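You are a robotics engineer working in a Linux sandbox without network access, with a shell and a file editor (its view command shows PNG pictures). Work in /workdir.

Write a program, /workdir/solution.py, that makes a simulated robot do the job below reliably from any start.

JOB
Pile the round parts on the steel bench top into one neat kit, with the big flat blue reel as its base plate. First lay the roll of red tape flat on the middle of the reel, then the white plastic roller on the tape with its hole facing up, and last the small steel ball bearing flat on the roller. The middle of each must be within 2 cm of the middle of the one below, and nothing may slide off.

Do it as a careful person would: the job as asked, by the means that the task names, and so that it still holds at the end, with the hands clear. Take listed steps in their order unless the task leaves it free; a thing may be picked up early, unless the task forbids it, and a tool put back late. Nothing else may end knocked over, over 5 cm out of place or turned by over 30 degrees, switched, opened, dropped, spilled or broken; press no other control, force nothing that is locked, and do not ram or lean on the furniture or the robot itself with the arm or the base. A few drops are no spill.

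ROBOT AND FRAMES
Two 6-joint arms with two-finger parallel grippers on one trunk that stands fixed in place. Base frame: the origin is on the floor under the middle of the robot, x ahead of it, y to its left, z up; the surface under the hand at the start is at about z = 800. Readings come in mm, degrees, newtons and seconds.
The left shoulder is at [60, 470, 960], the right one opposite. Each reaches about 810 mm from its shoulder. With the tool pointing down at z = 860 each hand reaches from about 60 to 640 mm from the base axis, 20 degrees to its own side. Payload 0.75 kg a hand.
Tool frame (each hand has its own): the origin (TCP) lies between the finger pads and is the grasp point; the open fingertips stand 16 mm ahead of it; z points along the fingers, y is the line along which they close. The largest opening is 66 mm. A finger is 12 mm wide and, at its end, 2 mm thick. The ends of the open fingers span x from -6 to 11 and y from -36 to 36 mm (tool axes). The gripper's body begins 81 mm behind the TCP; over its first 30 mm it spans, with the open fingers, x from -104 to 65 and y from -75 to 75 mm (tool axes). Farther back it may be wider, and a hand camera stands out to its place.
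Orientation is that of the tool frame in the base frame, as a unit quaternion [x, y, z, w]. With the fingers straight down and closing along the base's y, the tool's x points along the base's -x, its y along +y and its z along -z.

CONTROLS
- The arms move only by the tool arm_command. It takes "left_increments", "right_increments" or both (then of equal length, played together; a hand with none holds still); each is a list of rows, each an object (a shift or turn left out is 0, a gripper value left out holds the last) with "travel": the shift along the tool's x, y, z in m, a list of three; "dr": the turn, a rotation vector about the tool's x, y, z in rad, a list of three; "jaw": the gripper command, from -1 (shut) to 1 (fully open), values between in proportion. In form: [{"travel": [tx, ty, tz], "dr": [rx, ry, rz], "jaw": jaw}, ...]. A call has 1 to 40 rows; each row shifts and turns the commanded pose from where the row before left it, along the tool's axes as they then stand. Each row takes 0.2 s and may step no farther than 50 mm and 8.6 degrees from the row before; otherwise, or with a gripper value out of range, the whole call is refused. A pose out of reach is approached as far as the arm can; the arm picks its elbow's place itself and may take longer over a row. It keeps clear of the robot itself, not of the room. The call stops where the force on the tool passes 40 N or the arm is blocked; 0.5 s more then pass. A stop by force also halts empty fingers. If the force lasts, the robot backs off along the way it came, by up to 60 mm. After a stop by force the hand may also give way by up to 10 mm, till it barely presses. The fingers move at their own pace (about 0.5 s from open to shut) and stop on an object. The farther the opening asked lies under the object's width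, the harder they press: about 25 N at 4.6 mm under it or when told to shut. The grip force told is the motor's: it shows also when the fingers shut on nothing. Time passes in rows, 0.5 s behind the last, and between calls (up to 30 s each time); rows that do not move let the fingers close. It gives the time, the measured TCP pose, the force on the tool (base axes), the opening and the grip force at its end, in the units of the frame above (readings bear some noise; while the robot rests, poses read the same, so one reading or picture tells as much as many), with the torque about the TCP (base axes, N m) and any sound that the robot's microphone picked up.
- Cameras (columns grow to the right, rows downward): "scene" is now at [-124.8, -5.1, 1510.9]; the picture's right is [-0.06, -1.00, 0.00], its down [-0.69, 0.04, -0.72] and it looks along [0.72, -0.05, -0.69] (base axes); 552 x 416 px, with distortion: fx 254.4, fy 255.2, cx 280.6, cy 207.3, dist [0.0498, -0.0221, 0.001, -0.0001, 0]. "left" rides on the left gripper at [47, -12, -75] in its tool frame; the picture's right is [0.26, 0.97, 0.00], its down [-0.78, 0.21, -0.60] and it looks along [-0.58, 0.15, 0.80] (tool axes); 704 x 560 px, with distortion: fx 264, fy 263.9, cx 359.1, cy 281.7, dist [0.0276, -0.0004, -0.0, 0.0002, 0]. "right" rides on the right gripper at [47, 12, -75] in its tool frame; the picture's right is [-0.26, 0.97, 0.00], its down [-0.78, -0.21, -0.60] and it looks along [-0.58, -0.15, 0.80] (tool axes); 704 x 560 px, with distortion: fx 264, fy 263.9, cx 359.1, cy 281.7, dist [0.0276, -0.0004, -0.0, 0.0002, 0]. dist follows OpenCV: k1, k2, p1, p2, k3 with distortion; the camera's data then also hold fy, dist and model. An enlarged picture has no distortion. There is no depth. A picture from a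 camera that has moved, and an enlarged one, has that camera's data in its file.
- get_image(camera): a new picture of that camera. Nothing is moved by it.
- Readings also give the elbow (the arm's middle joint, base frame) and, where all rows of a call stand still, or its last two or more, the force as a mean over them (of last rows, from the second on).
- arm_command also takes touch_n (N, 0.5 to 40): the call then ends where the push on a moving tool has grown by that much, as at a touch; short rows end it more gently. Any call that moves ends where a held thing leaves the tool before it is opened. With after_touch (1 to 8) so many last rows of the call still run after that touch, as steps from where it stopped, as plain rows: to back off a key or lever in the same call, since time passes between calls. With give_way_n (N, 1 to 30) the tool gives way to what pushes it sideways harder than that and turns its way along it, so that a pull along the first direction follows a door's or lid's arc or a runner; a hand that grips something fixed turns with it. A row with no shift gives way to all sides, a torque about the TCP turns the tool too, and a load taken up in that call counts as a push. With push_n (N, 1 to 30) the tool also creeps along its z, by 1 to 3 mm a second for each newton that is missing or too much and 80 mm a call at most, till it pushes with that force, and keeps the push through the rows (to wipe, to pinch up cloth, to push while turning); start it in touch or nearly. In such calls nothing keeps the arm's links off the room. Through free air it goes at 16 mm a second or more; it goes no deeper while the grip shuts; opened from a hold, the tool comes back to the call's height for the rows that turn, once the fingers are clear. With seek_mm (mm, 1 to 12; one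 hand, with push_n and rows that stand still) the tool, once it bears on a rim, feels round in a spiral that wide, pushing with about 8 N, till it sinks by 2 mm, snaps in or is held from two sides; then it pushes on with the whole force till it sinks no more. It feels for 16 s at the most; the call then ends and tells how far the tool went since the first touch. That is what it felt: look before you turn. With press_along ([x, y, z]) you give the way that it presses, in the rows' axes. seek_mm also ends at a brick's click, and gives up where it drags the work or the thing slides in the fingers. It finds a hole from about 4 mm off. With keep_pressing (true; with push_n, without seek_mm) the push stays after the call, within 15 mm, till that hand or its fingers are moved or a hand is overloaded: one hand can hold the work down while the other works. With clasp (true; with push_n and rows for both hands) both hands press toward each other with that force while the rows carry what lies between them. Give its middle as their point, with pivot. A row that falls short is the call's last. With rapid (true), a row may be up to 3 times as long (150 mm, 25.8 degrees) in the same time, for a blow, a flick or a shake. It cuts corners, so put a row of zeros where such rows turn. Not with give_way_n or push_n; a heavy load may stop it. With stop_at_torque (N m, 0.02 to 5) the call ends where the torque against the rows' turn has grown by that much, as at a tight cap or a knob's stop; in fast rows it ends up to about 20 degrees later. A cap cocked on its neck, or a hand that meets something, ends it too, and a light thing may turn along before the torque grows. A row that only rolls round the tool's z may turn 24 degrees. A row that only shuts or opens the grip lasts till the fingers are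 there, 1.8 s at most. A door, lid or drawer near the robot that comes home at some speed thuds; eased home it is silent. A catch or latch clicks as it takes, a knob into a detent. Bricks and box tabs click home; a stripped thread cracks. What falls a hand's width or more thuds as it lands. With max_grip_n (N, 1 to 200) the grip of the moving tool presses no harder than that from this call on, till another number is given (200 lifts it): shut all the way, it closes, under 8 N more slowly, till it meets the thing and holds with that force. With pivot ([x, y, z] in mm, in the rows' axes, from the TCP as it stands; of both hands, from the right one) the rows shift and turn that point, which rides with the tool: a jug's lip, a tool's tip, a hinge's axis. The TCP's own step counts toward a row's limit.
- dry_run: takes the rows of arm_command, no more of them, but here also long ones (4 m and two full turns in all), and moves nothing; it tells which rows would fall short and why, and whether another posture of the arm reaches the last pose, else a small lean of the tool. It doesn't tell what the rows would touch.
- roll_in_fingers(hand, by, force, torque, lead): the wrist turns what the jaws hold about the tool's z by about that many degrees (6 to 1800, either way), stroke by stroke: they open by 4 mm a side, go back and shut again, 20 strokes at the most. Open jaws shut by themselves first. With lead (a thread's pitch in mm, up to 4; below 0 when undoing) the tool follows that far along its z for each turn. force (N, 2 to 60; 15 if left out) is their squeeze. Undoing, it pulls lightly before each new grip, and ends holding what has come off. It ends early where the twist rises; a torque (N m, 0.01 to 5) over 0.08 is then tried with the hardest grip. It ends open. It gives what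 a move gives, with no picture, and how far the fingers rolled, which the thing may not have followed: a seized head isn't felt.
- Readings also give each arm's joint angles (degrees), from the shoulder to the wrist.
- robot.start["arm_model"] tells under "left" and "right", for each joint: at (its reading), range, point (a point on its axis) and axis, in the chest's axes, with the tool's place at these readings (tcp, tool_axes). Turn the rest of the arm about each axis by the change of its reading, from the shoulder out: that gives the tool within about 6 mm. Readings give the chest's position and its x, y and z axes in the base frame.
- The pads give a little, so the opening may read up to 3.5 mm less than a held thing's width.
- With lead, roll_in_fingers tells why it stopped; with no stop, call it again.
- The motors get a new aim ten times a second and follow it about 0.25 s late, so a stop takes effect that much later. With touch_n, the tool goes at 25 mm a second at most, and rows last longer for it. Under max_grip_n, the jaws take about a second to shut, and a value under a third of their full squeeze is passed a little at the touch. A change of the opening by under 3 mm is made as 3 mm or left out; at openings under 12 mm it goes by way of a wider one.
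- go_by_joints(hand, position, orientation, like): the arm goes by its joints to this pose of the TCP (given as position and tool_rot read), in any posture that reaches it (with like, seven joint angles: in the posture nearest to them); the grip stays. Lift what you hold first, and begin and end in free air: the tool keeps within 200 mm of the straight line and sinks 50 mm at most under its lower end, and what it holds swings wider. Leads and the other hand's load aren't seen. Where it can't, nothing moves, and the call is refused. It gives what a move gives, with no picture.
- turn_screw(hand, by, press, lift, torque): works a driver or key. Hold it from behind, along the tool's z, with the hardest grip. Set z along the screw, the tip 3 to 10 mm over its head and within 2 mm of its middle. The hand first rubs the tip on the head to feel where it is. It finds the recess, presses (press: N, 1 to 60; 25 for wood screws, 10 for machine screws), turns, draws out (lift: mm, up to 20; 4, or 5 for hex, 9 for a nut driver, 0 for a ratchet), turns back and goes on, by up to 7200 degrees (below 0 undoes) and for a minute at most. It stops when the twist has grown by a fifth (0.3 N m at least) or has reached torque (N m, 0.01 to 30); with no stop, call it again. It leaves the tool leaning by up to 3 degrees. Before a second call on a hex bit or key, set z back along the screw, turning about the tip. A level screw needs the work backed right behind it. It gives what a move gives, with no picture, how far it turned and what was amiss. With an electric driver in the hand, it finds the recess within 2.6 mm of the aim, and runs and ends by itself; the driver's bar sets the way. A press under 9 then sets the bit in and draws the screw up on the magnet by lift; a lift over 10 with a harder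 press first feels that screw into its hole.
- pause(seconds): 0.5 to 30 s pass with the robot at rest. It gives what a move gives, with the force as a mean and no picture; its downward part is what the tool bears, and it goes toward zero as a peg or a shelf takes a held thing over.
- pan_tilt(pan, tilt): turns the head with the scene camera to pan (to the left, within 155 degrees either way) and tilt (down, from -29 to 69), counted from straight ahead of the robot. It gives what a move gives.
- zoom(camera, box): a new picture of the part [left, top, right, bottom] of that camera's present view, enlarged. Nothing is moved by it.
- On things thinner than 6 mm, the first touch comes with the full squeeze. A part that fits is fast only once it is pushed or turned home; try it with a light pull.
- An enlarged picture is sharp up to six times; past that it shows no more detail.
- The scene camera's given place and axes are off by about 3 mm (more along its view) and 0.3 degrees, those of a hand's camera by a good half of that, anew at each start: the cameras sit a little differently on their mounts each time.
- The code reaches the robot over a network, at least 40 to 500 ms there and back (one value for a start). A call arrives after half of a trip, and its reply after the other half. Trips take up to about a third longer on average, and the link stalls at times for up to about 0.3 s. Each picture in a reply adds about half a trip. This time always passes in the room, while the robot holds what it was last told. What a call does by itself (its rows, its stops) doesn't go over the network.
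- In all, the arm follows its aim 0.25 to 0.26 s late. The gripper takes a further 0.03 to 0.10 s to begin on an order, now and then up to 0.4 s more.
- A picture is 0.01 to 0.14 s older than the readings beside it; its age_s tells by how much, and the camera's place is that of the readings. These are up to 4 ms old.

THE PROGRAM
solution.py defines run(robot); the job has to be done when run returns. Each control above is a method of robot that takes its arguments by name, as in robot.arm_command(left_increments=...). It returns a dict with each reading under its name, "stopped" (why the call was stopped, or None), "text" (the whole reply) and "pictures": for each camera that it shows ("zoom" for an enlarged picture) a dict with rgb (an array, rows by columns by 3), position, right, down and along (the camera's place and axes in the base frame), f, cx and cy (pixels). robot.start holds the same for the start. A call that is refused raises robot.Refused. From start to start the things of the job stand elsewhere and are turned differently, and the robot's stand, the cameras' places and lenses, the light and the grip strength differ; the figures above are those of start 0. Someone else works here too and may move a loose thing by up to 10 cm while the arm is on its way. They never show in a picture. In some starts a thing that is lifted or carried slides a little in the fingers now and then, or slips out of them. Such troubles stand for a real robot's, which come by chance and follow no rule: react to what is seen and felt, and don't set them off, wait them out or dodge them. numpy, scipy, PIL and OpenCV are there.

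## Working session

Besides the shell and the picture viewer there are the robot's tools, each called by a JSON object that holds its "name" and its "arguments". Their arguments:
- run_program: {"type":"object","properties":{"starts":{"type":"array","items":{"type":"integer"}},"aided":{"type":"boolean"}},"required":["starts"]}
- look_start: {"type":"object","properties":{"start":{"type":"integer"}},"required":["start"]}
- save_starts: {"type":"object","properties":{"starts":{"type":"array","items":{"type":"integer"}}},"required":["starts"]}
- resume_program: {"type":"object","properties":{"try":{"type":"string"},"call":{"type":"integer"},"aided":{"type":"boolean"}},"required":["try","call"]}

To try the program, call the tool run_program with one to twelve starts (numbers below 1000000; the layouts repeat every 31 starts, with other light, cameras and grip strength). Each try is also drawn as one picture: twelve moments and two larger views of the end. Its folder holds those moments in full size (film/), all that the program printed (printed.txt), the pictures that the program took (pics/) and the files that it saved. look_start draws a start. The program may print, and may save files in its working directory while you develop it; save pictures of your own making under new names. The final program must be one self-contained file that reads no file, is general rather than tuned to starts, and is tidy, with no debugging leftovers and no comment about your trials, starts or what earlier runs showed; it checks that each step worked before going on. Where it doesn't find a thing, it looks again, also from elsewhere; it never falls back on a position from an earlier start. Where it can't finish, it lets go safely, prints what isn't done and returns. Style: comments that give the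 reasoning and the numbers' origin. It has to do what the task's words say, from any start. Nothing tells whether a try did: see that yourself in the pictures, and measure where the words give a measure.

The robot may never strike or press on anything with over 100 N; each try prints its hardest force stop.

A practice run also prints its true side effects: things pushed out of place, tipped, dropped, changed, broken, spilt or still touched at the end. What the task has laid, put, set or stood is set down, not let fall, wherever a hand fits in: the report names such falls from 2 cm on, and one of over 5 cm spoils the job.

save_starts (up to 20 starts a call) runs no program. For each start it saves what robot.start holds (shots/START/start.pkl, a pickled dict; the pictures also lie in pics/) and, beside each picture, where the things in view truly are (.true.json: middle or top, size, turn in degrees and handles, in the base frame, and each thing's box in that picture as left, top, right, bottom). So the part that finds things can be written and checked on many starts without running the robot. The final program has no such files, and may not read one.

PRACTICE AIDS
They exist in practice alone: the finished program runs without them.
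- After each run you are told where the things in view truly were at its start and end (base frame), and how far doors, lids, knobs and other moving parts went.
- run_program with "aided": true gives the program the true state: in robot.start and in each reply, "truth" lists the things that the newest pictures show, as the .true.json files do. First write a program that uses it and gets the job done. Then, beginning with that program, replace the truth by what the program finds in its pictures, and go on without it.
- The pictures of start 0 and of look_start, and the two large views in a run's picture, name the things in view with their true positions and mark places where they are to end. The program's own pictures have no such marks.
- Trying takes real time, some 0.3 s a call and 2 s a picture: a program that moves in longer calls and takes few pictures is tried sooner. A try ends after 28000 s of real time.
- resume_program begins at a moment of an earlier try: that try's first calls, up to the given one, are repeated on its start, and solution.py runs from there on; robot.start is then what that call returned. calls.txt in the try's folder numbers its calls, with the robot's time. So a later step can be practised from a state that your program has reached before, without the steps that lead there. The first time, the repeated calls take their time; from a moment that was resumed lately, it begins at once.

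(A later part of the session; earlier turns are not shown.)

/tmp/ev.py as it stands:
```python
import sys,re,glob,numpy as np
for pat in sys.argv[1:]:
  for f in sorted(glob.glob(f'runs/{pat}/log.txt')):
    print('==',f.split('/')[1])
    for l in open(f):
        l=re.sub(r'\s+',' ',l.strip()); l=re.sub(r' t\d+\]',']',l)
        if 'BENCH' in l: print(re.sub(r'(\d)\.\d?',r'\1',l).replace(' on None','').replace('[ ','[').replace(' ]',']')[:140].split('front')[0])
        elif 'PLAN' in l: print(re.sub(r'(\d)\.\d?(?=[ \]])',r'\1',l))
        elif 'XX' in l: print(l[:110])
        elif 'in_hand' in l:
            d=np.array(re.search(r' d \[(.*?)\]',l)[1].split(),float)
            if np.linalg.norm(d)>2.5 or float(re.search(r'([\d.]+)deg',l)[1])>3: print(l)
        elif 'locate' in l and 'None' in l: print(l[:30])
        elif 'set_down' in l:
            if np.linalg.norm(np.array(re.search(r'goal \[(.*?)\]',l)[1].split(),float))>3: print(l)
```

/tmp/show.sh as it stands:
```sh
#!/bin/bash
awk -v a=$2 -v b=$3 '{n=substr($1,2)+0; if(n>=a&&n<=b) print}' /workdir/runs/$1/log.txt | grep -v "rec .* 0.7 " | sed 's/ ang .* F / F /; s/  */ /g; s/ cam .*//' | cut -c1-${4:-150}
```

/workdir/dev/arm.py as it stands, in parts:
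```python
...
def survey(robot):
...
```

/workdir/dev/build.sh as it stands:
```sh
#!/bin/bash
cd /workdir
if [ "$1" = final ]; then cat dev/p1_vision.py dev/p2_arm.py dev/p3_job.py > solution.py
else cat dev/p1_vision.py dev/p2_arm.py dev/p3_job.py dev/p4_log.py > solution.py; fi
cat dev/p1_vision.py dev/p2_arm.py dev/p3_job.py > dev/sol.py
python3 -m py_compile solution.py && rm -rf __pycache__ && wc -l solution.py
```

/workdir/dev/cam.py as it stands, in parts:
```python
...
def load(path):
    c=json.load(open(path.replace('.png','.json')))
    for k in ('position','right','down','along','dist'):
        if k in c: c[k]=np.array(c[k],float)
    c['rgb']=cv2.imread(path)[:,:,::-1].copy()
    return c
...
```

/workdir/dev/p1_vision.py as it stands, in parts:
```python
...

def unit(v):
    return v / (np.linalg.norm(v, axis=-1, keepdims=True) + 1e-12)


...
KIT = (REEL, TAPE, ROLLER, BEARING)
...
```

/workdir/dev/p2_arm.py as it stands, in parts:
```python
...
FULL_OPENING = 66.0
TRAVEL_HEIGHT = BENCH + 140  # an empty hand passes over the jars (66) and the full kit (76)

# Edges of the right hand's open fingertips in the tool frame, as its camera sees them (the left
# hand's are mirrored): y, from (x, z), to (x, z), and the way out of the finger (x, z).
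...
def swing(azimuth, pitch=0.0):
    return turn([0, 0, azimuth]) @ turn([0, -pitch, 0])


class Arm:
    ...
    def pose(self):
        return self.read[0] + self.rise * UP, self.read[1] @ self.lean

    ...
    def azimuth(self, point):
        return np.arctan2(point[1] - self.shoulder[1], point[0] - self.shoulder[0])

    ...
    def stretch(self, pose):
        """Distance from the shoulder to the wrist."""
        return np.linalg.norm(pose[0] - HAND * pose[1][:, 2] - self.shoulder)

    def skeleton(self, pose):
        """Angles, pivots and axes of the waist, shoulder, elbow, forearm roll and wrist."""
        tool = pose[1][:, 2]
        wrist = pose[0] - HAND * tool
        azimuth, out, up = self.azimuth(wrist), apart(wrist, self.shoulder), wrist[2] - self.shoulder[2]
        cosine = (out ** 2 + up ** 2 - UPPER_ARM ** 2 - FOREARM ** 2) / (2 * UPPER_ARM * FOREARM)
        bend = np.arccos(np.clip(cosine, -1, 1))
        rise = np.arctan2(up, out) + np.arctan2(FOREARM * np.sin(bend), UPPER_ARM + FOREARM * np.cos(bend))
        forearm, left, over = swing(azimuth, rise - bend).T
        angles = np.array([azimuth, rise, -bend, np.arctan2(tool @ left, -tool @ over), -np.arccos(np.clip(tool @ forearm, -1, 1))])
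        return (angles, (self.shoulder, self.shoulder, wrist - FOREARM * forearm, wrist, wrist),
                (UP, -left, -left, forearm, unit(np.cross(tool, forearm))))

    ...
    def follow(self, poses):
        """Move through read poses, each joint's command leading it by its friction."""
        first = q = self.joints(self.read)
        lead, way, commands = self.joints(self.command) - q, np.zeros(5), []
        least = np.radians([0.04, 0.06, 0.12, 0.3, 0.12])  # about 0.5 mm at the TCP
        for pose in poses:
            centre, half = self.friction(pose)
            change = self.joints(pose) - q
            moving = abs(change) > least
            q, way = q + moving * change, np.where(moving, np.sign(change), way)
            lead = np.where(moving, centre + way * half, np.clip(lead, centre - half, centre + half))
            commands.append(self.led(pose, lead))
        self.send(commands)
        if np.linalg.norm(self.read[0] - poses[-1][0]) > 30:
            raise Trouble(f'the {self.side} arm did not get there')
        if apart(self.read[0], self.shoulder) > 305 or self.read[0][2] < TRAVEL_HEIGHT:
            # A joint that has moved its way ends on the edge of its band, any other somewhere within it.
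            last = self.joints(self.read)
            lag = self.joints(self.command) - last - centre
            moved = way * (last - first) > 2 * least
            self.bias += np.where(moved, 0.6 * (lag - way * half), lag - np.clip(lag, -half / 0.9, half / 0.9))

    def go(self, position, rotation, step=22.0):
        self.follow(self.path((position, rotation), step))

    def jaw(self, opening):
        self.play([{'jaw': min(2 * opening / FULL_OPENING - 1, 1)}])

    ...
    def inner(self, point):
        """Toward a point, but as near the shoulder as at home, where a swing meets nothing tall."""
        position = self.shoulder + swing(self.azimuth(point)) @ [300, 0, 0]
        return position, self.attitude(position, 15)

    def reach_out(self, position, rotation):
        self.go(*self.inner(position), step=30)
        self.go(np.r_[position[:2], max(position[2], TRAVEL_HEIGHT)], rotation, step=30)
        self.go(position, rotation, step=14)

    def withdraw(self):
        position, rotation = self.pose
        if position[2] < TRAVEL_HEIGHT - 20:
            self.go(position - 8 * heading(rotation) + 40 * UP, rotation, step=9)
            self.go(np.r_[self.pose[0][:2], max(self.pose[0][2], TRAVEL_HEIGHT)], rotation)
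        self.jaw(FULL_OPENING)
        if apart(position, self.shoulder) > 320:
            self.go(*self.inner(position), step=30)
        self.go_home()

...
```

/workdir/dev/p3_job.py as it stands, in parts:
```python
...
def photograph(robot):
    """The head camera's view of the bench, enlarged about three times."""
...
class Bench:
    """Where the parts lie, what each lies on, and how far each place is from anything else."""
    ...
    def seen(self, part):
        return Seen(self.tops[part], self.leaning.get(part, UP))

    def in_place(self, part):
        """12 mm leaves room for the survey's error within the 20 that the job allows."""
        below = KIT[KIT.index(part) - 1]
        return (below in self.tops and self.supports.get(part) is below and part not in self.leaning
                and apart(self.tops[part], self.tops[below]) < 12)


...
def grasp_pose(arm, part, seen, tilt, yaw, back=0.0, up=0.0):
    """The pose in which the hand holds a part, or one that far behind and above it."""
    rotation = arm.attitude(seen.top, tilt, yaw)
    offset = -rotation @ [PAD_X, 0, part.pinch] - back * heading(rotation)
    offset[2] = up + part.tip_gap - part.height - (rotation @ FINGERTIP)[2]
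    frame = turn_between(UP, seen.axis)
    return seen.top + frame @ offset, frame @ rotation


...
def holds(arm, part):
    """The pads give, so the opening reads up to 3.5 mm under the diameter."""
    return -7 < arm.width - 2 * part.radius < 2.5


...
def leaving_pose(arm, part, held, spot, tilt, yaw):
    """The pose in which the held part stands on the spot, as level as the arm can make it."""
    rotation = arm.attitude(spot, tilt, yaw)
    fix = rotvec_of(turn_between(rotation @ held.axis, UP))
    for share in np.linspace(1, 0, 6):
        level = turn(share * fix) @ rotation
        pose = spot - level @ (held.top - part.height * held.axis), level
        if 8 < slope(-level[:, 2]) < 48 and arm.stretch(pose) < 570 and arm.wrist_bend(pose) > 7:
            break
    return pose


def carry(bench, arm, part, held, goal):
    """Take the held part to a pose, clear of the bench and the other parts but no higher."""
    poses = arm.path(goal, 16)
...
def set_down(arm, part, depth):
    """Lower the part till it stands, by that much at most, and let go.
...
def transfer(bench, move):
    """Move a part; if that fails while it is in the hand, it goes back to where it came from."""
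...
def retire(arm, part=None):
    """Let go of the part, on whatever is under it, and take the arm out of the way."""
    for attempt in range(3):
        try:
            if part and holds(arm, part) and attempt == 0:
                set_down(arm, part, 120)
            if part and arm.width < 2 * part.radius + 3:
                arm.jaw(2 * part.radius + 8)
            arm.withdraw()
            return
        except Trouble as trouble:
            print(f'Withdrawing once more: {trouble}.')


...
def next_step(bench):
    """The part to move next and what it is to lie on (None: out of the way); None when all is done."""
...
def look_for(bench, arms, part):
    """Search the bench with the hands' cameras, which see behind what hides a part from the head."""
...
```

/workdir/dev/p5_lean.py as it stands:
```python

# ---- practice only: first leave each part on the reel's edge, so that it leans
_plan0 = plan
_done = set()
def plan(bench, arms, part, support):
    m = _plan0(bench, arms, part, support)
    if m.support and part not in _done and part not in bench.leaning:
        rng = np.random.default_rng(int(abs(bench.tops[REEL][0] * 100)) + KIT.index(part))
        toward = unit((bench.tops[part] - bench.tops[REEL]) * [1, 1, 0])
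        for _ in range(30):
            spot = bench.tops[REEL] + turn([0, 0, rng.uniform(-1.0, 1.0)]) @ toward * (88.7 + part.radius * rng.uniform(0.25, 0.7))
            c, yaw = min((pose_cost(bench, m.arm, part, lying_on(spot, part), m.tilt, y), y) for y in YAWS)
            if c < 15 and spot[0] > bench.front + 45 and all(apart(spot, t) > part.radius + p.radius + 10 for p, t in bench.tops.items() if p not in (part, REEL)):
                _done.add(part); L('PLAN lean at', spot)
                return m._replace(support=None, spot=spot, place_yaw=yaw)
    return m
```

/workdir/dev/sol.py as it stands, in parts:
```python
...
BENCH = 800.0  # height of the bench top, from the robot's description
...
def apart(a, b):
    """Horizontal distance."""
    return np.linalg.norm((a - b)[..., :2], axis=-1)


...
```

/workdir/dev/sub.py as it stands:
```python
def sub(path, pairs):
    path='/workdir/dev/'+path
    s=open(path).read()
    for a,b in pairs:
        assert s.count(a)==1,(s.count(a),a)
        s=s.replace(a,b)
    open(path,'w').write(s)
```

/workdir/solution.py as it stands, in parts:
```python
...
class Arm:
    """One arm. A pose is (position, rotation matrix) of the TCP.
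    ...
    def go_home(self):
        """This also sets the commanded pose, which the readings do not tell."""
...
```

```bash
cd /workdir; for f in runs/0{08,09,10,11,12,13}_*/log.txt; do python3 - "$f" <<'E'
import sys,re,numpy as np
prev=None; plan=None; xx=[]
for l in open(sys.argv[1]):
    if 'PLAN' in l and 'lean at' not in l: plan=l.split()[4]; xx=[]
    if 'XX' in l: xx.append(l.split('XX')[1].strip()[:45])
    if 'BENCH' in l:
        cur={m[0]:np.array(m[1].split(),float) for m in re.findall(r'(reel|tape|roller|bearing) \[(.*?)\]',l)}
        if prev:
            for k in cur:
                if k in prev and np.linalg.norm((cur[k]-prev[k])[:2])>25 and (k!=plan or any('no longer' in x for x in xx)):
                    r=min(np.hypot(cur[k][0]-60,cur[k][1]-s*470) for s in(1,-1))
                    print(sys.argv[1].split('/')[1],k,'plan',plan,prev[k][:2].round(),'->',cur[k][:2].round(),'d',np.linalg.norm((cur[k]-prev[k])[:2]).round(),'r',round(r),xx[:1])
        prev=cur
E
done
```

```text
010_start3 roller plan bearing [521. -24.] -> [ 668. -477.] d 476.0 r 608 []
010_start3 bearing plan roller [583. -25.] -> [518. -23.] d 66.0 r 640 []
010_start41 tape plan roller [569.  -8.] -> [536. -61.] d 63.0 r 627 []
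013_start25 tape plan tape [544.   3.] -> [641.   2.] d 97.0 r 746 ['pick the tape is no longer where it was']
013_start26 roller plan roller [342. 112.] -> [428. 150.] d 94.0 r 488 ['pick the roller is no longer where it was']
013_start27 tape plan tape [ 607. -260.] -> [ 525. -238.] d 85.0 r 519 ['pick the tape is no longer where it was']
013_start30 tape plan tape [ 444. -256.] -> [ 351. -219.] d 101.0 r 384 ['pick the tape is no longer where it was']Traceback (most recent call last):
  File "<stdin>", line 3, in <module>
FileNotFoundError: [Errno 2] No such file or directory: 'runs/009_*/log.txt'
```

```bash
cd /workdir; ls runs | tr '\n' ' '; grep -c "no longer" runs/01[12]_*/log.txt | grep -v ":0"; grep -l "slipped" runs/01[12]_*/log.txt; grep -h "XX" runs/01[12]_*/log.txt | sed 's/.*XX//' | sort | uniq -c; python3 - <<'E'
import json,glob,numpy as np
rng=np.random.default_rng(0)
tot={}
for s in range(31):
    th={t['name']:t for t in json.load(open(f'shots/{s}/pics/000_scene.true.json'))['things']}
    row=[]
    for n in ('component reel','insulating tape','idler roller','ball bearing'):
        c=np.array(th[n]['centre'][:2])
        r=min(np.hypot(c[0]-60,c[1]-k*470) for k in(1,-1))
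        a=rng.uniform(0,2*np.pi,2000); d=rng.uniform(50,100,2000)
        p=c+np.c_[np.cos(a),np.sin(a)]*d[:,None]
        rr=np.minimum(np.hypot(p[:,0]-60,p[:,1]-470),np.hypot(p[:,0]-60,p[:,1]+470))
        tot.setdefault(n,[]).append([(rr>t).mean() for t in (715,735,750,765)]+[r])
for n,v in tot.items():
    v=np.array(v); print(n,v[:,:4].mean(0).round(3),'max r',np.sort(v[:,4])[-5:].round())
E
```

```text
003_start0 004_start0 005_start3 006_start15 006_start35 006_start41 007_start19 007_start24 007_start43 007_start52 007_start60 007_start75 008_start29 009_start29 010_start29 010_start3 010_start41 011_start0 011_start1 011_start10 011_start11 011_start12 011_start2 011_start4 011_start5 011_start6 011_start7 011_start8 011_start9 012_start13 012_start14 012_start15 012_start16 012_start17 012_start18 012_start19 012_start2 012_start20 012_start21 012_start22 012_start23 013_start25 013_start26 013_start27 013_start28 013_start30       1  follow the left arm stopped in row 10 (left hand): the held thing left the tool; the commanded pose is now the measured one
      1  follow the left arm stopped in row 13 (left hand): the held thing left the tool; the commanded pose is now the measured one
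      1  follow the left arm stopped in row 7 (left hand): the held thing left the tool; the commanded pose is now the measured one
      1  follow the left arm stopped in row 8 (left hand): the held thing left the tool; the commanded pose is now the measured one
      1  follow the left arm stopped in row 9 (left hand): the held thing left the tool; the commanded pose is now the measured one
      2  follow the right arm stopped in row 5 (right hand): the held thing left the tool; the commanded pose is now the measured one
      3  follow the right arm stopped in row 7 (right hand): the held thing left the tool; the commanded pose is now the measured one
      1  in_hand it is not clear how the roller sits in the fingers
component reel [0.067 0.033 0.015 0.005] max r [681. 686. 691. 696. 707.]
insulating tape [0.024 0.014 0.009 0.004] max r [589. 590. 642. 658. 698.]
idler roller [0. 0. 0. 0.] max r [560. 562. 590. 604. 615.]
ball bearing [0. 0. 0. 0.] max r [488. 499. 506. 506. 512.]
```

```bash
cd /workdir; ls runs/012_start13 runs/010_start41; for d in runs/011_* runs/012_*; do s=${d##*start}; python3 - $d $s <<'E'
import sys,re,json,numpy as np
d,s=sys.argv[1],int(sys.argv[2])
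th={t['name']:t for t in json.load(open(f'shots/{s%31}/pics/000_scene.true.json'))['things']}
names=dict(reel='component reel',tape='insulating tape',roller='idler roller',bearing='ball bearing')
b=[l for l in open(d+'/log.txt') if 'BENCH' in l]
cur={m[0]:np.array(m[1].split(),float) for m in re.findall(r'(reel|tape|roller|bearing) \[(.*?)\]',b[0])}
last={m[0]:np.array(m[1].split(),float) for m in re.findall(r'(reel|tape|roller|bearing) \[(.*?)\]',b[-1])}
print(d,{k:round(np.linalg.norm(cur[k][:2]-th[names[k]]['centre'][:2])) for k in cur},'reel end',round(np.linalg.norm(last['reel'][:2]-cur['reel'][:2])),'slip' if 'left the tool' in open(d+'/log.txt').read() else '')
E
done
```

```text
runs/010_start41:
calls.txt
film
film.png
log.txt
moves.pkl
pics
printed.txt
solution.py

runs/012_start13:
calls.txt
film
film.png
log.txt
looks.pkl
moves.pkl
pics
printed.txt
solution.py
runs/011_start0 {'reel': 3, 'tape': 2, 'roller': 3, 'bearing': 1} reel end 1 slip
runs/011_start1 {'reel': 6, 'tape': 5, 'roller': 3, 'bearing': 4} reel end 0 
runs/011_start10 {'reel': 4, 'tape': 4, 'roller': 2, 'bearing': 3} reel end 0 
runs/011_start11 {'reel': 2, 'tape': 3, 'roller': 1, 'bearing': 3} reel end 0 
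runs/011_start12 {'reel': 7, 'tape': 8, 'roller': 6, 'bearing': 7} reel end 0 
runs/011_start2 {'reel': 5, 'tape': 5, 'roller': 6, 'bearing': 5} reel end 0 
runs/011_start4 {'reel': 5, 'tape': 5, 'roller': 5, 'bearing': 4} reel end 0 
runs/011_start5 {'reel': 3, 'tape': 3, 'roller': 3, 'bearing': 2} reel end 1 
runs/011_start6 {'reel': 7, 'tape': 10, 'roller': 5, 'bearing': 8} reel end 0 slip
runs/011_start7 {'reel': 4, 'tape': 4, 'roller': 4, 'bearing': 4} reel end 0 slip
runs/011_start8 {'reel': 8, 'tape': 10, 'roller': 7, 'bearing': 9} reel end 1 slip
runs/011_start9 {'reel': 4, 'tape': 5, 'roller': 4, 'bearing': 5} reel end 0 
runs/012_start13 {'reel': 9, 'tape': 9, 'roller': 8, 'bearing': 5} reel end 0 slip
runs/012_start14 {'reel': 3, 'tape': 3, 'roller': 2, 'bearing': 3} reel end 0 
runs/012_start15 {'reel': 7, 'tape': 6, 'roller': 9, 'bearing': 6} reel end 0 
runs/012_start16 {'reel': 6, 'tape': 5, 'roller': 6, 'bearing': 4} reel end 1 slip
runs/012_start17 {'reel': 9, 'tape': 12, 'roller': 9, 'bearing': 10} reel end 0 
runs/012_start18 {'reel': 6, 'tape': 6, 'roller': 7, 'bearing': 5} reel end 0 
runs/012_start19 {'reel': 9, 'tape': 9, 'roller': 7, 'bearing': 8} reel end 0 slip
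runs/012_start2 {'reel': 5, 'tape': 5, 'roller': 6, 'bearing': 5} reel end 0 
runs/012_start20 {'reel': 6, 'tape': 9, 'roller': 6, 'bearing': 6} reel end 0 slip
runs/012_start21 {'reel': 5, 'tape': 5, 'roller': 5, 'bearing': 4} reel end 0 slip
runs/012_start22 {'reel': 3, 'tape': 2, 'roller': 3, 'bearing': 2} reel end 0 
runs/012_start23 {'reel': 2, 'tape': 3, 'roller': 1, 'bearing': 2} reel end 0 
```

```bash
cd /workdir/dev; python3 - <<'E'
from sub import sub
sub('p2_arm.py', [
("""TRAVEL_HEIGHT = BENCH + 140  # an empty hand passes over the jars (66) and the full kit (76)
""","""TRAVEL_HEIGHT = BENCH + 140  # an empty hand passes over the jars (66) and the full kit (76)
FULL_STRETCH = 580.0  # from shoulder to wrist; 10 mm farther the shoulder is at the end of its range
"""),
("""    def skeleton(self, pose):
""","""    def eased(self, pose, most):
        \"\"\"The pose, drawn in by that much at most where it is beyond the arm's full stretch.\"\"\"
        short = np.clip(self.stretch(pose) - FULL_STRETCH, 0, most)
        return pose[0] - swing(self.azimuth(pose[0])) @ [short, 0, 0], pose[1]

    def skeleton(self, pose):
"""),
("""        if apart(self.read[0], self.shoulder) > 305 or self.read[0][2] < TRAVEL_HEIGHT:
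""","""        # The bands are learnt where they matter, but not from an arm that is at the end of its reach.
        at_work = apart(self.read[0], self.shoulder) > 305 or self.read[0][2] < TRAVEL_HEIGHT
        if at_work and self.stretch(poses[-1]) < FULL_STRETCH - 5:
"""),
("""            self.bias += np.where(moved, 0.6 * (lag - way * half), lag - np.clip(lag, -half / 0.9, half / 0.9))
""","""            self.bias += np.where(moved, 0.6 * (lag - way * half), lag - np.clip(lag, -half / 0.9, half / 0.9))
            self.bias = np.clip(self.bias, -np.radians(1.5), np.radians(1.5))
"""),
("""    def reach_out(self, position, rotation):
        self.go(*self.inner(position), step=30)
        self.go(np.r_[position[:2], max(position[2], TRAVEL_HEIGHT)], rotation, step=30)
""","""    def over(self, point):
        \"\"\"At travel height over a point, and a little nearer so that the arm need not stretch more.\"\"\"
        lift = max(TRAVEL_HEIGHT - point[2], 0)
        return point + swing(self.azimuth(point)) @ [-0.2 * lift, 0, lift]

    def reach_out(self, position, rotation):
        self.go(*self.inner(position), step=30)
        self.go(self.over(position), rotation, step=30)
"""),
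("""            self.go(np.r_[self.pose[0][:2], max(self.pose[0][2], TRAVEL_HEIGHT)], rotation)
""","""            self.go(self.over(self.pose[0]), rotation)
"""),
])
sub('p3_job.py', [
("""    return seen.top + frame @ offset, frame @ rotation
""","""    # The pads reach 8 mm or more past the part's axis, so a part that far off is still held.
    return arm.eased((seen.top + frame @ offset, frame @ rotation), 6)
"""),
("""            break
    return pose


def carry""","""            break
    return arm.eased(pose, 8)


def carry"""),
("""    for attempt in range(3):
        try:
            if part and holds(arm, part) and attempt == 0:
                set_down(arm, part, 120)
            if part and arm.width < 2 * part.radius + 3:
                arm.jaw(2 * part.radius + 8)
            arm.withdraw()
            return
        except Trouble as trouble:
            print(f'Withdrawing once more: {trouble}.')
""","""    for attempt in range(4):
        try:
            if part and holds(arm, part) and attempt == 0:
                set_down(arm, part, 120)
            if part and arm.width < 2 * part.radius + 3:
                arm.jaw(2 * part.radius + 8)
            return arm.withdraw()
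        except Trouble as trouble:
            print(f'Withdrawing once more: {trouble}.')
    raise Stuck(f'the {arm.side} arm does not get out of the way')
"""),
])
E
grep -n "def run" -A32 p3_job.py
```

```text
432:def run(robot):
433-    arms = [Arm(robot, side) for side in ('left', 'right')]
434-    for arm in arms:
435-        try:
436-            arm.go_home()
437-        except Trouble:
438-            retire(arm)
439-    robot.pan_tilt(pan=0, tilt=47)
440-    bench, dead_ends = Bench(photograph(robot)), 0
441-    # Three moves do it, or six if each part has to change hands; the rest is for mishaps.
442-    for _ in range(20):
443-        step, move = next_step(bench), None
444-        if step is None or dead_ends == 3:
445-            break
446-        try:
447-            for part in step:
448-                if part and part not in bench.tops:
449-                    look_for(bench, arms, part)
450-            move = plan(bench, arms, *step)
451-            transfer(bench, move)
452-        except Trouble as trouble:
453-            print(f'Once more: {trouble}.')
454-        if move:
455-            retire(move.arm, move.part)
456-        bench, dead_ends = Bench(photograph(robot)), 0 if move else dead_ends + 1
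457-    undone = [part.name for part in KIT[1:] if not bench.in_place(part)]
458-    print(f'Not in place: {", ".join(undone)}.' if undone else 'The kit is complete.')
```

```bash
cd /workdir/dev; python3 - <<'E'
from sub import sub
sub('p1_vision.py', [
("""def unit(v):
""","""class Stuck(Exception):
    \"\"\"An arm cannot be got out of the way, so the other must not go on either.\"\"\"


def unit(v):
"""),
])
s=open('p3_job.py').read()
i=s.index('def run(robot):')
s=s[:i]+'''def pile_up(robot, arms):
    """Survey and move by turns till the kit stands or nothing more can be done; gives the last survey."""
    for arm in arms:
        try:
            arm.go_home()
        except Trouble:
            retire(arm)
    bench, dead_ends = Bench(photograph(robot)), 0
    # Three moves do it, or six if each part has to change hands; the rest is for mishaps.
    for _ in range(20):
        step, move = next_step(bench), None
        if step is None or dead_ends == 3:
            break
        try:
            for part in step:
                if part and part not in bench.tops:
                    look_for(bench, arms, part)
            move = plan(bench, arms, *step)
            transfer(bench, move)
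        except Trouble as trouble:
            print(f'Once more: {trouble}.')
        if move:
            retire(move.arm, move.part)
        bench, dead_ends = Bench(photograph(robot)), 0 if move else dead_ends + 1
    return bench


def run(robot):
    arms = [Arm(robot, side) for side in ('left', 'right')]
    robot.pan_tilt(pan=0, tilt=47)  # puts the bench's middle in the middle of the picture
    try:
        bench = pile_up(robot, arms)
    except Stuck as stuck:
        print(f'Giving up: {stuck}.')
        bench = Bench(photograph(robot))
    undone = [part.name for part in KIT[1:] if not bench.in_place(part)]
    print(f'Not in place: {", ".join(undone)}.' if undone else 'The kit is complete.')
'''
open('p3_job.py','w').write(s)
E
./build.sh; cat p5_lean.py >> ../solution.py
```

```text
1137 solution.py
```

{"name": "run_program", "arguments": {"starts": [25], "aided": true}}

```text
start 25: the program ran to its end; ended at 256 s after 195 calls; force stops 0; side effects: none; picture: runs/014_start25/film.png
truly, at the start (base frame, mm): insulating tape middle [616.0, -276.0, 809.0], turned -56.0 degrees; component reel middle [471.0, 77.0, 806.0], turned 160.0 degrees; idler roller middle [423.0, 255.0, 815.0], turned 98.0 degrees; ball bearing middle [440.0, -147.0, 806.0], turned 81.0 degrees; paste stencil middle [499.0, -745.0, 810.0], turned 90.0 degrees
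truly, at the end (base frame, mm): insulating tape middle [473.0, 76.0, 821.0], turned 36.0 degrees; component reel middle [471.0, 77.0, 806.0], turned 160.0 degrees; idler roller middle [471.0, 74.0, 846.0], turned 87.0 degrees; ball bearing middle [470.0, 71.0, 867.0], turned 114.0 degrees; open paste jar middle [574.0, 480.0, 833.0], turned -90.0 degrees; lid middle [564.0, 720.0, 868.0], turned -80.0 degrees; paste stencil middle [499.0, -745.0, 810.0], turned 90.0 degrees; paste spatula middle [420.0, 595.0, 613.0], turned -96.0 degrees; viscometer power switch middle [696.0, 480.0, 846.0], turned to 0.0 degrees (shut 0.0, open 90.0); solder bar middle [421.0, -390.0, 612.0], turned -88.0 degrees; spatulas drawer middle [529.0, 600.0, 633.0], slid to 0.0 (shut 0.0, open 363.0)
truly, parts that move: spatulas drawer slides from 0 (shut) to 363 (open) mm: 0 at the start, 0 to 0 on the way, 0 at the end; viscometer power switch turns from 0 (shut) to 90 (open) degrees: 0 at the start, 0 to 0 on the way, 0 at the end; bars drawer slides from 0 (shut) to 363 (open) mm: 0 at the start, 0 to 0 on the way, 0 at the end; tension gauge power switch turns from 0 (shut) to 90 (open) degrees: 0 at the start, 0 to 0 on the way, 0 at the end; viscometer spindle turns from 0 (shut) to 360 (open) degrees: 0 at the start, 0 to 0 on the way, 0 at the end
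The kit is complete.
```

```bash
cd /workdir; python3 /tmp/ev.py 014_start25 | cut -c1-170; /tmp/show.sh 014_start25 54 90 170
```

```text
== 014_start25
[7] BENCH reel [467 78 812]; tape [609 -274 819]; roller [420 257 830]; bearing [434 -145 812]; 
[7] PLAN right tape cost 4 tilt 42 yaws -25 0 reel [467 78 812 ]
[7] PLAN lean at [414 -17 812 ]
[39] BENCH reel [467 78 812]; tape [415 -14 826] LEAN [-11 -24 96]; roller [420 257 830]; bearing [434 -145 812]; 
[39] PLAN left tape cost 0 tilt 28 yaws 0 0 reel [467 78 812 ]
[73] BENCH reel [467 78 812]; tape [469 77 831] on reel; roller [420 257 830]; bearing [434 -145 812]; 
[73] PLAN left roller cost 0 tilt 22 yaws 0 0 tape [469 77 831 ]
[73] PLAN lean at [517 160 812 ]
[102] BENCH reel [467 78 812]; tape [469 77 831] on reel; roller [524 171 837] LEAN [14 25 96]; bearing [434 -145 812]; 
[102] PLAN left roller cost 0 tilt 22 yaws 0 0 tape [469 77 831 ]
[134] BENCH reel [467 78 812]; tape [469 77 831] on reel; roller [467 75 861] on tape; bearing [434 -145 812]; 
[134] PLAN right bearing cost 5 tilt 42 yaws 40 0 roller [467 75 861 ]
[134] PLAN lean at [491 -20 812 ]
[148] in_hand [3.9 0.2 8.8] [-68. 2. -74.] d [ 0.2 2.6 -0.7] 0.6deg
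[154] set_down: off goal [-1.3 1. 3.5]
[163] BENCH reel [467 78 812]; tape [469 77 831] on reel; roller [467 75 861] on tape; bearing [491 -26 818] LEAN [12 -32 94]; 
[163] PLAN right bearing cost 8 tilt 42 yaws -60 0 roller [467 75 861 ]
[195] BENCH reel [467 78 812]; tape [469 77 831] on reel; roller [466 75 861] on tape; bearing [466 72 873] on roller; 
[54 t69] rec tape 0.6 shares [100. 93. 100.] [425.4 36.2 856.9] 0.2deg
[54 t69] in_hand [ 0.3 -0. 3.2] [-47. -0. -88.] d [-0.2 0.1 -0.2] 0.1deg
[54 t69] rec reel 0.58 shares [100. 40.] [473.6 79. 811.3] 0.7deg
[54 t69] locate reel [473.7 79.5 812. ] d [-0.5 -1.1] tcp-top [ -6.5 -64.5 47.9] lean [-0.4 -0.4 0.2] rise 0.8
[55 t72] l go [473. 80. 857.] err [ 0.1 -0.4 0.4] F [-9. 1. 3.] q [86. 1. 33.] bias [ 0.1 0.5 0.7 0.1 -0.4] w 59.8
[56 t72] rec tape 0.6 shares [100. 99. 100.] [473.4 79.7 854.4] 0.3deg
[56 t72] in_hand [1.1 0.4 3.8] [-47. -0. -88.] d [0.8 0.4 0.7] 0.1deg
[57 t73] l go [473. 80. 846.] err [1. 1.2 2.1] F [1. 0. 5.] q [86. 1. 32.] bias [ 0.1 0.4 0.4 -0.2 -0.1] w 59.8
[64 t80] jaw 70.0 66.0 [474.1 80.6 832.6]
[64 t80] set_down: off goal [ 1.3 0.8 -1.5]
[65 t82] l go [468. 86. 873.] err [-1.7 -1.2 -1.9] F [17. -1. -4.] q [88. 1. 34.] bias [ 0.1 0.4 0.8 0.1 -0.5] w 66.0
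[66 t84] l go [456. 96. 939.] err [ 0.5 1.2 -1.8] F [-0. 0. -9.] q [87. 0. 43.] bias [-0.1 0.5 0.7 0.3 -0.5] w 66.0
[67 t85] jaw 66.0 66.0 [457.3 96.5 938.2]
[68 t87] l go [279. 264. 959.] err [0.2 1. 0.8] F [13. 2. -0.] q [128. 1. 54.] bias [-0.1 0.5 0.7 0.3 -0.5] w 66.0
[73 t89] BENCH reel [467.1 78.4 812. ] on None; tape [469.2 77.6 831. ] on reel; roller [420.6 257. 830. ] on None; bearing [ 434.5 -145.8 812. ] on None; front 356.0
[73 t89] PLAN left roller cost 0.0 tilt 22 yaws 0 0 tape [469.2 77.6 831. ]
[73 t89] PLAN lean at [517.5 160.3 812. ]
[74 t94] l go [318. 317. 959.] err [ 0.3 -0.6 0.2] F [1. 0. 6.] q [128. 0. 54.] bias [-0.1 0.5 0.7 0.3 -0.5] w 66.0
[75 t96] l go [382. 280. 939.] err [ 0.2 -1.2 1.6] F [-13. 0. -0.] q [122. 0. 41.] bias [ 0.2 0.4 0.6 -0. -0.4] w 66.0
[76 t97] l go [391. 274. 886.] err [0. 0.1 1.6] F [ 3. -1. 7.] q [125. 1. 31.] bias [ 0.2 0.3 0.6 -0. -0.2] w 66.0
[77 t97] rec roller 0.58 shares [100. 82. 94. 93.] [423.7 257. 829.3] 0.4deg
[77 t97] locate roller [424. 256.6 830. ] d [ 3.4 -0.4] tcp-top [-37.3 -1.2 59.4] lean [-0.2 -0.8 0.1] rise 1.3
[78 t100] l go [404. 268. 862.] err [ 1.3 1.3 -0.1] F [-12. -1. 2.] q [123. 1. 27.] bias [ 0. 0.4 0.4 0.1 -0.1] w 66.0
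[79 t100] rec roller 0.6 shares [100. 90. 97. 93.] [424. 256.9 830.1] 0.1deg
[79 t100] locate roller [424.1 256.9 830. ] d [0.1 0.3] tcp-top [-21.8 1. 33. ] lean [-0.3 -0.9 0.2] rise 1.1
[80 t102] l go [412. 264. 831.] err [1.3 0.9 0.7] F [-12. -1. 5.] q [123. 1. 22.] bias [-0.1 0.5 0.3 0.2 -0.1] w 66.0
[81 t102] rec roller 0.6 shares [100. 98. 100. 93.] [424.3 257.1 829.9] 0.1deg
[81 t102] locate roller [424.3 257.1 830. ] d [0.2 0.1] tcp-top [-13. 0.7 3.1] lean [-0.2 -0.9 0.1] rise 1.2
[82 t103] l go [425. 257. 826.] err [-0.7 0.6 -1. ] F [-13. 0. 3.] q [120. 0. 22.] bias [-0.1 0.5 0.4 0.2 -0.4] w 66.0
[83 t105] jaw 0 58.8 [425.3 256.2 825.3]
[84 t106] l go [425. 256. 849.] err [-1.2 0. -3.3] F [ -2. 2. -12.] q [118. 1. 28.] bias [-0.1 0.8 0.3 0.3 -0.2] w 58.8
[85 t109] l go [522. 159. 861.] err [-1.6 1. 0.5] F [-18. 1. -0.] q [83. -1. 43.] bias [-0.1 0.6 0.6 -0.1 -0.3] w 58.8
[86 t109] rec roller 0.6 shares [100. 79. 96. 89.] [520.8 161.6 866.8] 0.4deg
[86 t109] in_hand [-0.7 0.1 -3.8] [-37. 1. -93.] d [-0.6 -0.2 -0.1] 0.3deg
[87 t111] l go [522. 160. 849.] err [ 0.2 -0.7 1.4] F [3. 1. 5.] q [83. -0. 42.] bias [-0.1 0.5 0.5 -0.1 -0.1] w 58.8
```

```bash
cd /workdir; sed -n '48,54p' runs/013_start25/calls.txt | cut -c1-120; dev/build.sh
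```

```text
48 63.4 s arm_command
49 66.6 s arm_command
50 68.5 s go_by_joints
51 68.6 s get_image
52 68.8 s zoom
53 69.0 s zoom
54 69.1 s zoom
1137 solution.py
```

{"name": "resume_program", "arguments": {"try": "013_start25", "call": 50, "aided": true}}

```text
start 25: the program ran to its end; ended at 202 s after 104 calls; force stops 0; side effects: none; picture: runs/015_start25/film.png
truly, at the start (base frame, mm): insulating tape middle [616.0, -276.0, 809.0], turned -56.0 degrees; component reel middle [471.0, 77.0, 806.0], turned 160.0 degrees; idler roller middle [423.0, 255.0, 815.0], turned 98.0 degrees; ball bearing middle [440.0, -147.0, 806.0], turned 81.0 degrees; paste stencil middle [499.0, -745.0, 810.0], turned 90.0 degrees
truly, at the end (base frame, mm): insulating tape middle [465.0, 78.0, 821.0], turned -50.0 degrees; component reel middle [471.0, 77.0, 806.0], turned 160.0 degrees; idler roller middle [465.0, 79.0, 846.0], turned 84.0 degrees; ball bearing middle [462.0, 76.0, 867.0], turned 53.0 degrees; open paste jar middle [574.0, 480.0, 833.0], turned -90.0 degrees; paste stencil middle [499.0, -745.0, 810.0], turned 90.0 degrees; paste spatula middle [420.0, 595.0, 613.0], turned -96.0 degrees; viscometer power switch middle [696.0, 480.0, 846.0], turned to 0.0 degrees (shut 0.0, open 90.0); solder bar middle [421.0, -390.0, 612.0], turned -88.0 degrees; spatulas drawer middle [529.0, 600.0, 633.0], slid to 0.0 (shut 0.0, open 363.0)
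truly, parts that move: spatulas drawer slides from 0 (shut) to 363 (open) mm: 0 at the start, 0 to 0 on the way, 0 at the end; bars drawer slides from 0 (shut) to 363 (open) mm: 0 at the start, 0 to 0 on the way, 0 at the end; tension gauge power switch turns from 0 (shut) to 90 (open) degrees: 0 at the start, 0 to 0 on the way, 0 at the end; viscometer power switch turns from 0 (shut) to 90 (open) degrees: 0 at the start, 0 to 0 on the way, 0 at the end
The kit is complete.
```

```bash
cd /workdir; python3 /tmp/ev.py 015_start25 | cut -c1-170; /tmp/show.sh 015_start25 8 42 170 | grep -v " rec "
```

```text
== 015_start25
[7] BENCH reel [467 78 812]; tape [641 2 819]; roller [420 257 830]; bearing [434 -145 812]; 
[7] PLAN left tape cost 41 tilt 46 yaws 0 -40 reel [467 78 812 ]
[20] locate reel None d None t
[32] set_down: off goal [-3.3 1. -1.2]
[41] BENCH reel [467 78 812]; tape [461 79 831] on reel; roller [420 257 830]; bearing [434 -145 812]; 
[41] PLAN left roller cost 0 tilt 22 yaws 0 0 tape [461 79 831 ]
[72] BENCH reel [467 78 812]; tape [461 79 831] on reel; roller [461 80 861] on tape; bearing [434 -145 812]; 
[72] PLAN right bearing cost 5 tilt 42 yaws 40 0 roller [461 80 861 ]
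[95] set_down: off goal [-2.2 -0.6 -2.1]
[104] BENCH reel [467 78 812]; tape [461 79 831] on reel; roller [461 80 861] on tape; bearing [457 77 873] on roller; 
[8 t78] l go [294. 282. 960.] err [-2.9 0.1 -4.8] F [-1. 0. 5.] q [129. 0. 53.] bias [0. 0. 0. 0. 0.] w 66.0
[9 t82] l go [600. 35. 940.] err [-2.4 -3. -6. ] F [-28. -1. -2.] q [55. 0. 34.] bias [0. 0. 0.4 0. 0. ] w 66.0
[10 t84] l go [611. 27. 870.] err [-0.5 0.8 -2.3] F [-25. -0. 3.] q [53. 0. 28.] bias [-0.1 0.2 0.1 0.1 0.4] w 66.0
[11 t84] locate tape [648.4 4.7 819. ] d [7.2 2.2] tcp-top [-43.2 -5. 50.7] lean [-0.1 -1. 0.1] rise 1.6
[12 t86] l go [627. 22. 845.] err [ 0.8 -0.7 -1.4] F [-32. 0. 2.] q [44. -0. 31.] bias [-0.1 0.2 0.1 0.1 0.4] w 66.0
[13 t86] locate tape [648.5 4.5 819. ] d [ 0.1 -0.2] tcp-top [-27. -0.6 26.1] lean [-0.1 -0.9 0.1] rise 1.8
[14 t88] l go [629. 20. 825.] err [ 1.3 -0.9 -0.9] F [-31. -0. 5.] q [41. 1. 30.] bias [-0.1 0.2 0.1 0.1 0.4] w 66.0
[15 t88] locate tape [648.5 4.3 819. ] d [-0. -0.2] tcp-top [-23.3 -0.7 6.4] lean [-0.1 -1. 0.1] rise 1.7
[16 t89] l go [641. 10. 820.] err [-0.4 -0.5 -1. ] F [-34. -0. 4.] q [29. 0. 36.] bias [-0.1 0.2 0.1 0.1 0.4] w 66.0
[17 t91] jaw 0 60.9 [641.4 11.2 818.6]
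[18 t92] l go [641. 11. 843.] err [ 0.2 0. -0.9] F [12. -0. -8.] q [27. -0. 39.] bias [-0.1 0.2 0.1 0.1 0.4] w 60.9
[19 t95] l go [537. 103. 857.] err [-0.1 0.1 -5.3] F [22. 2. -8.] q [78. 54. 42.] bias [ 0. 0.5 0.1 -0.2 0.1] w 60.9
[20 t95] in_hand [-6. 0.5 7.7] [-72. -0. -69.] d [-0.1 1.5 -0.3] 0.4deg
[20 t95] locate reel None d None tcp-top None lean [-0.1 -1. 0.1] rise 1.7
[21 t97] l go [537. 103. 854.] err [-1.2 0.4 -2.5] F [20. 3. -8.] q [78. 54. 42.] bias [ 0. 0.6 0.1 -0. 0.1] w 60.9
[22 t98] l go [522. 131. 869.] err [-0.1 0.5 -1.5] F [20. 4. -6.] q [87. 57. 42.] bias [-0. 0.6 0.2 -0. 0. ] w 60.9
[23 t98] in_hand [-6. -0.1 8. ] [-72. 0. -69.] d [ 0. -0.5 0.2] 0.3deg
[23 t98] locate reel [472.2 77.1 812. ] d [-2.3 -3. ] tcp-top [-0.9 73.9 53.8] lean [-0.2 0.8 0.1] rise -2.0
[24 t101] l go [471. 87. 858.] err [ 0.2 1.7 -0.7] F [16. 5. -7.] q [92. 64. 40.] bias [-0.1 0.6 0.2 0.1 -0.2] w 60.9
[25 t101] in_hand [-6.2 0.4 7.8] [-72. 0. -69.] d [-0.2 0.5 -0.1] 0.2deg
[26 t102] l go [471. 87. 846.] err [-1. 0.5 1.2] F [4. 2. 5.] q [92. 66. 39.] bias [-0.1 0.4 0.2 0.2 -0.4] w 60.9
[32 t108] jaw 70.0 66.0 [467.3 88. 832.7]
[32 t108] set_down: off goal [-3.3 1. -1.2]
[33 t110] l go [466. 96. 873.] err [-2.8 -1.3 -4.2] F [12. 1. -8.] q [94. 62. 42.] bias [-0.1 0.5 0.5 0.3 -0.3] w 66.0
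[34 t112] l go [453. 107. 942.] err [ 0.5 0.8 -1.9] F [ 3. 1. -7.] q [94. 53. 47.] bias [-0. 0.8 0.5 -0.4 -0.1] w 66.0
[35 t113] jaw 66.0 66.0 [454. 107. 942.]
[36 t116] l go [279. 265. 962.] err [ 0.5 -0.3 1.4] F [14. 0. 0.] q [129. 0. 53.] bias [-0. 0.8 0.5 -0.4 -0.1] w 66.0
[41 t118] BENCH reel [467.1 78.4 812. ] on None; tape [461.4 79.3 831. ] on reel; roller [420.6 257. 830. ] on None; bearing [ 434.5 -145.7 812. ] on None; front 356.0
[41 t118] PLAN left roller cost 0.0 tilt 22 yaws 0 0 tape [461.4 79.3 831. ]
[42 t123] l go [318. 317. 962.] err [-1.4 0.6 0.2] F [-3. 1. 4.] q [129. 0. 53.] bias [-0. 0.8 0.5 -0.4 -0.1] w 66.0
```

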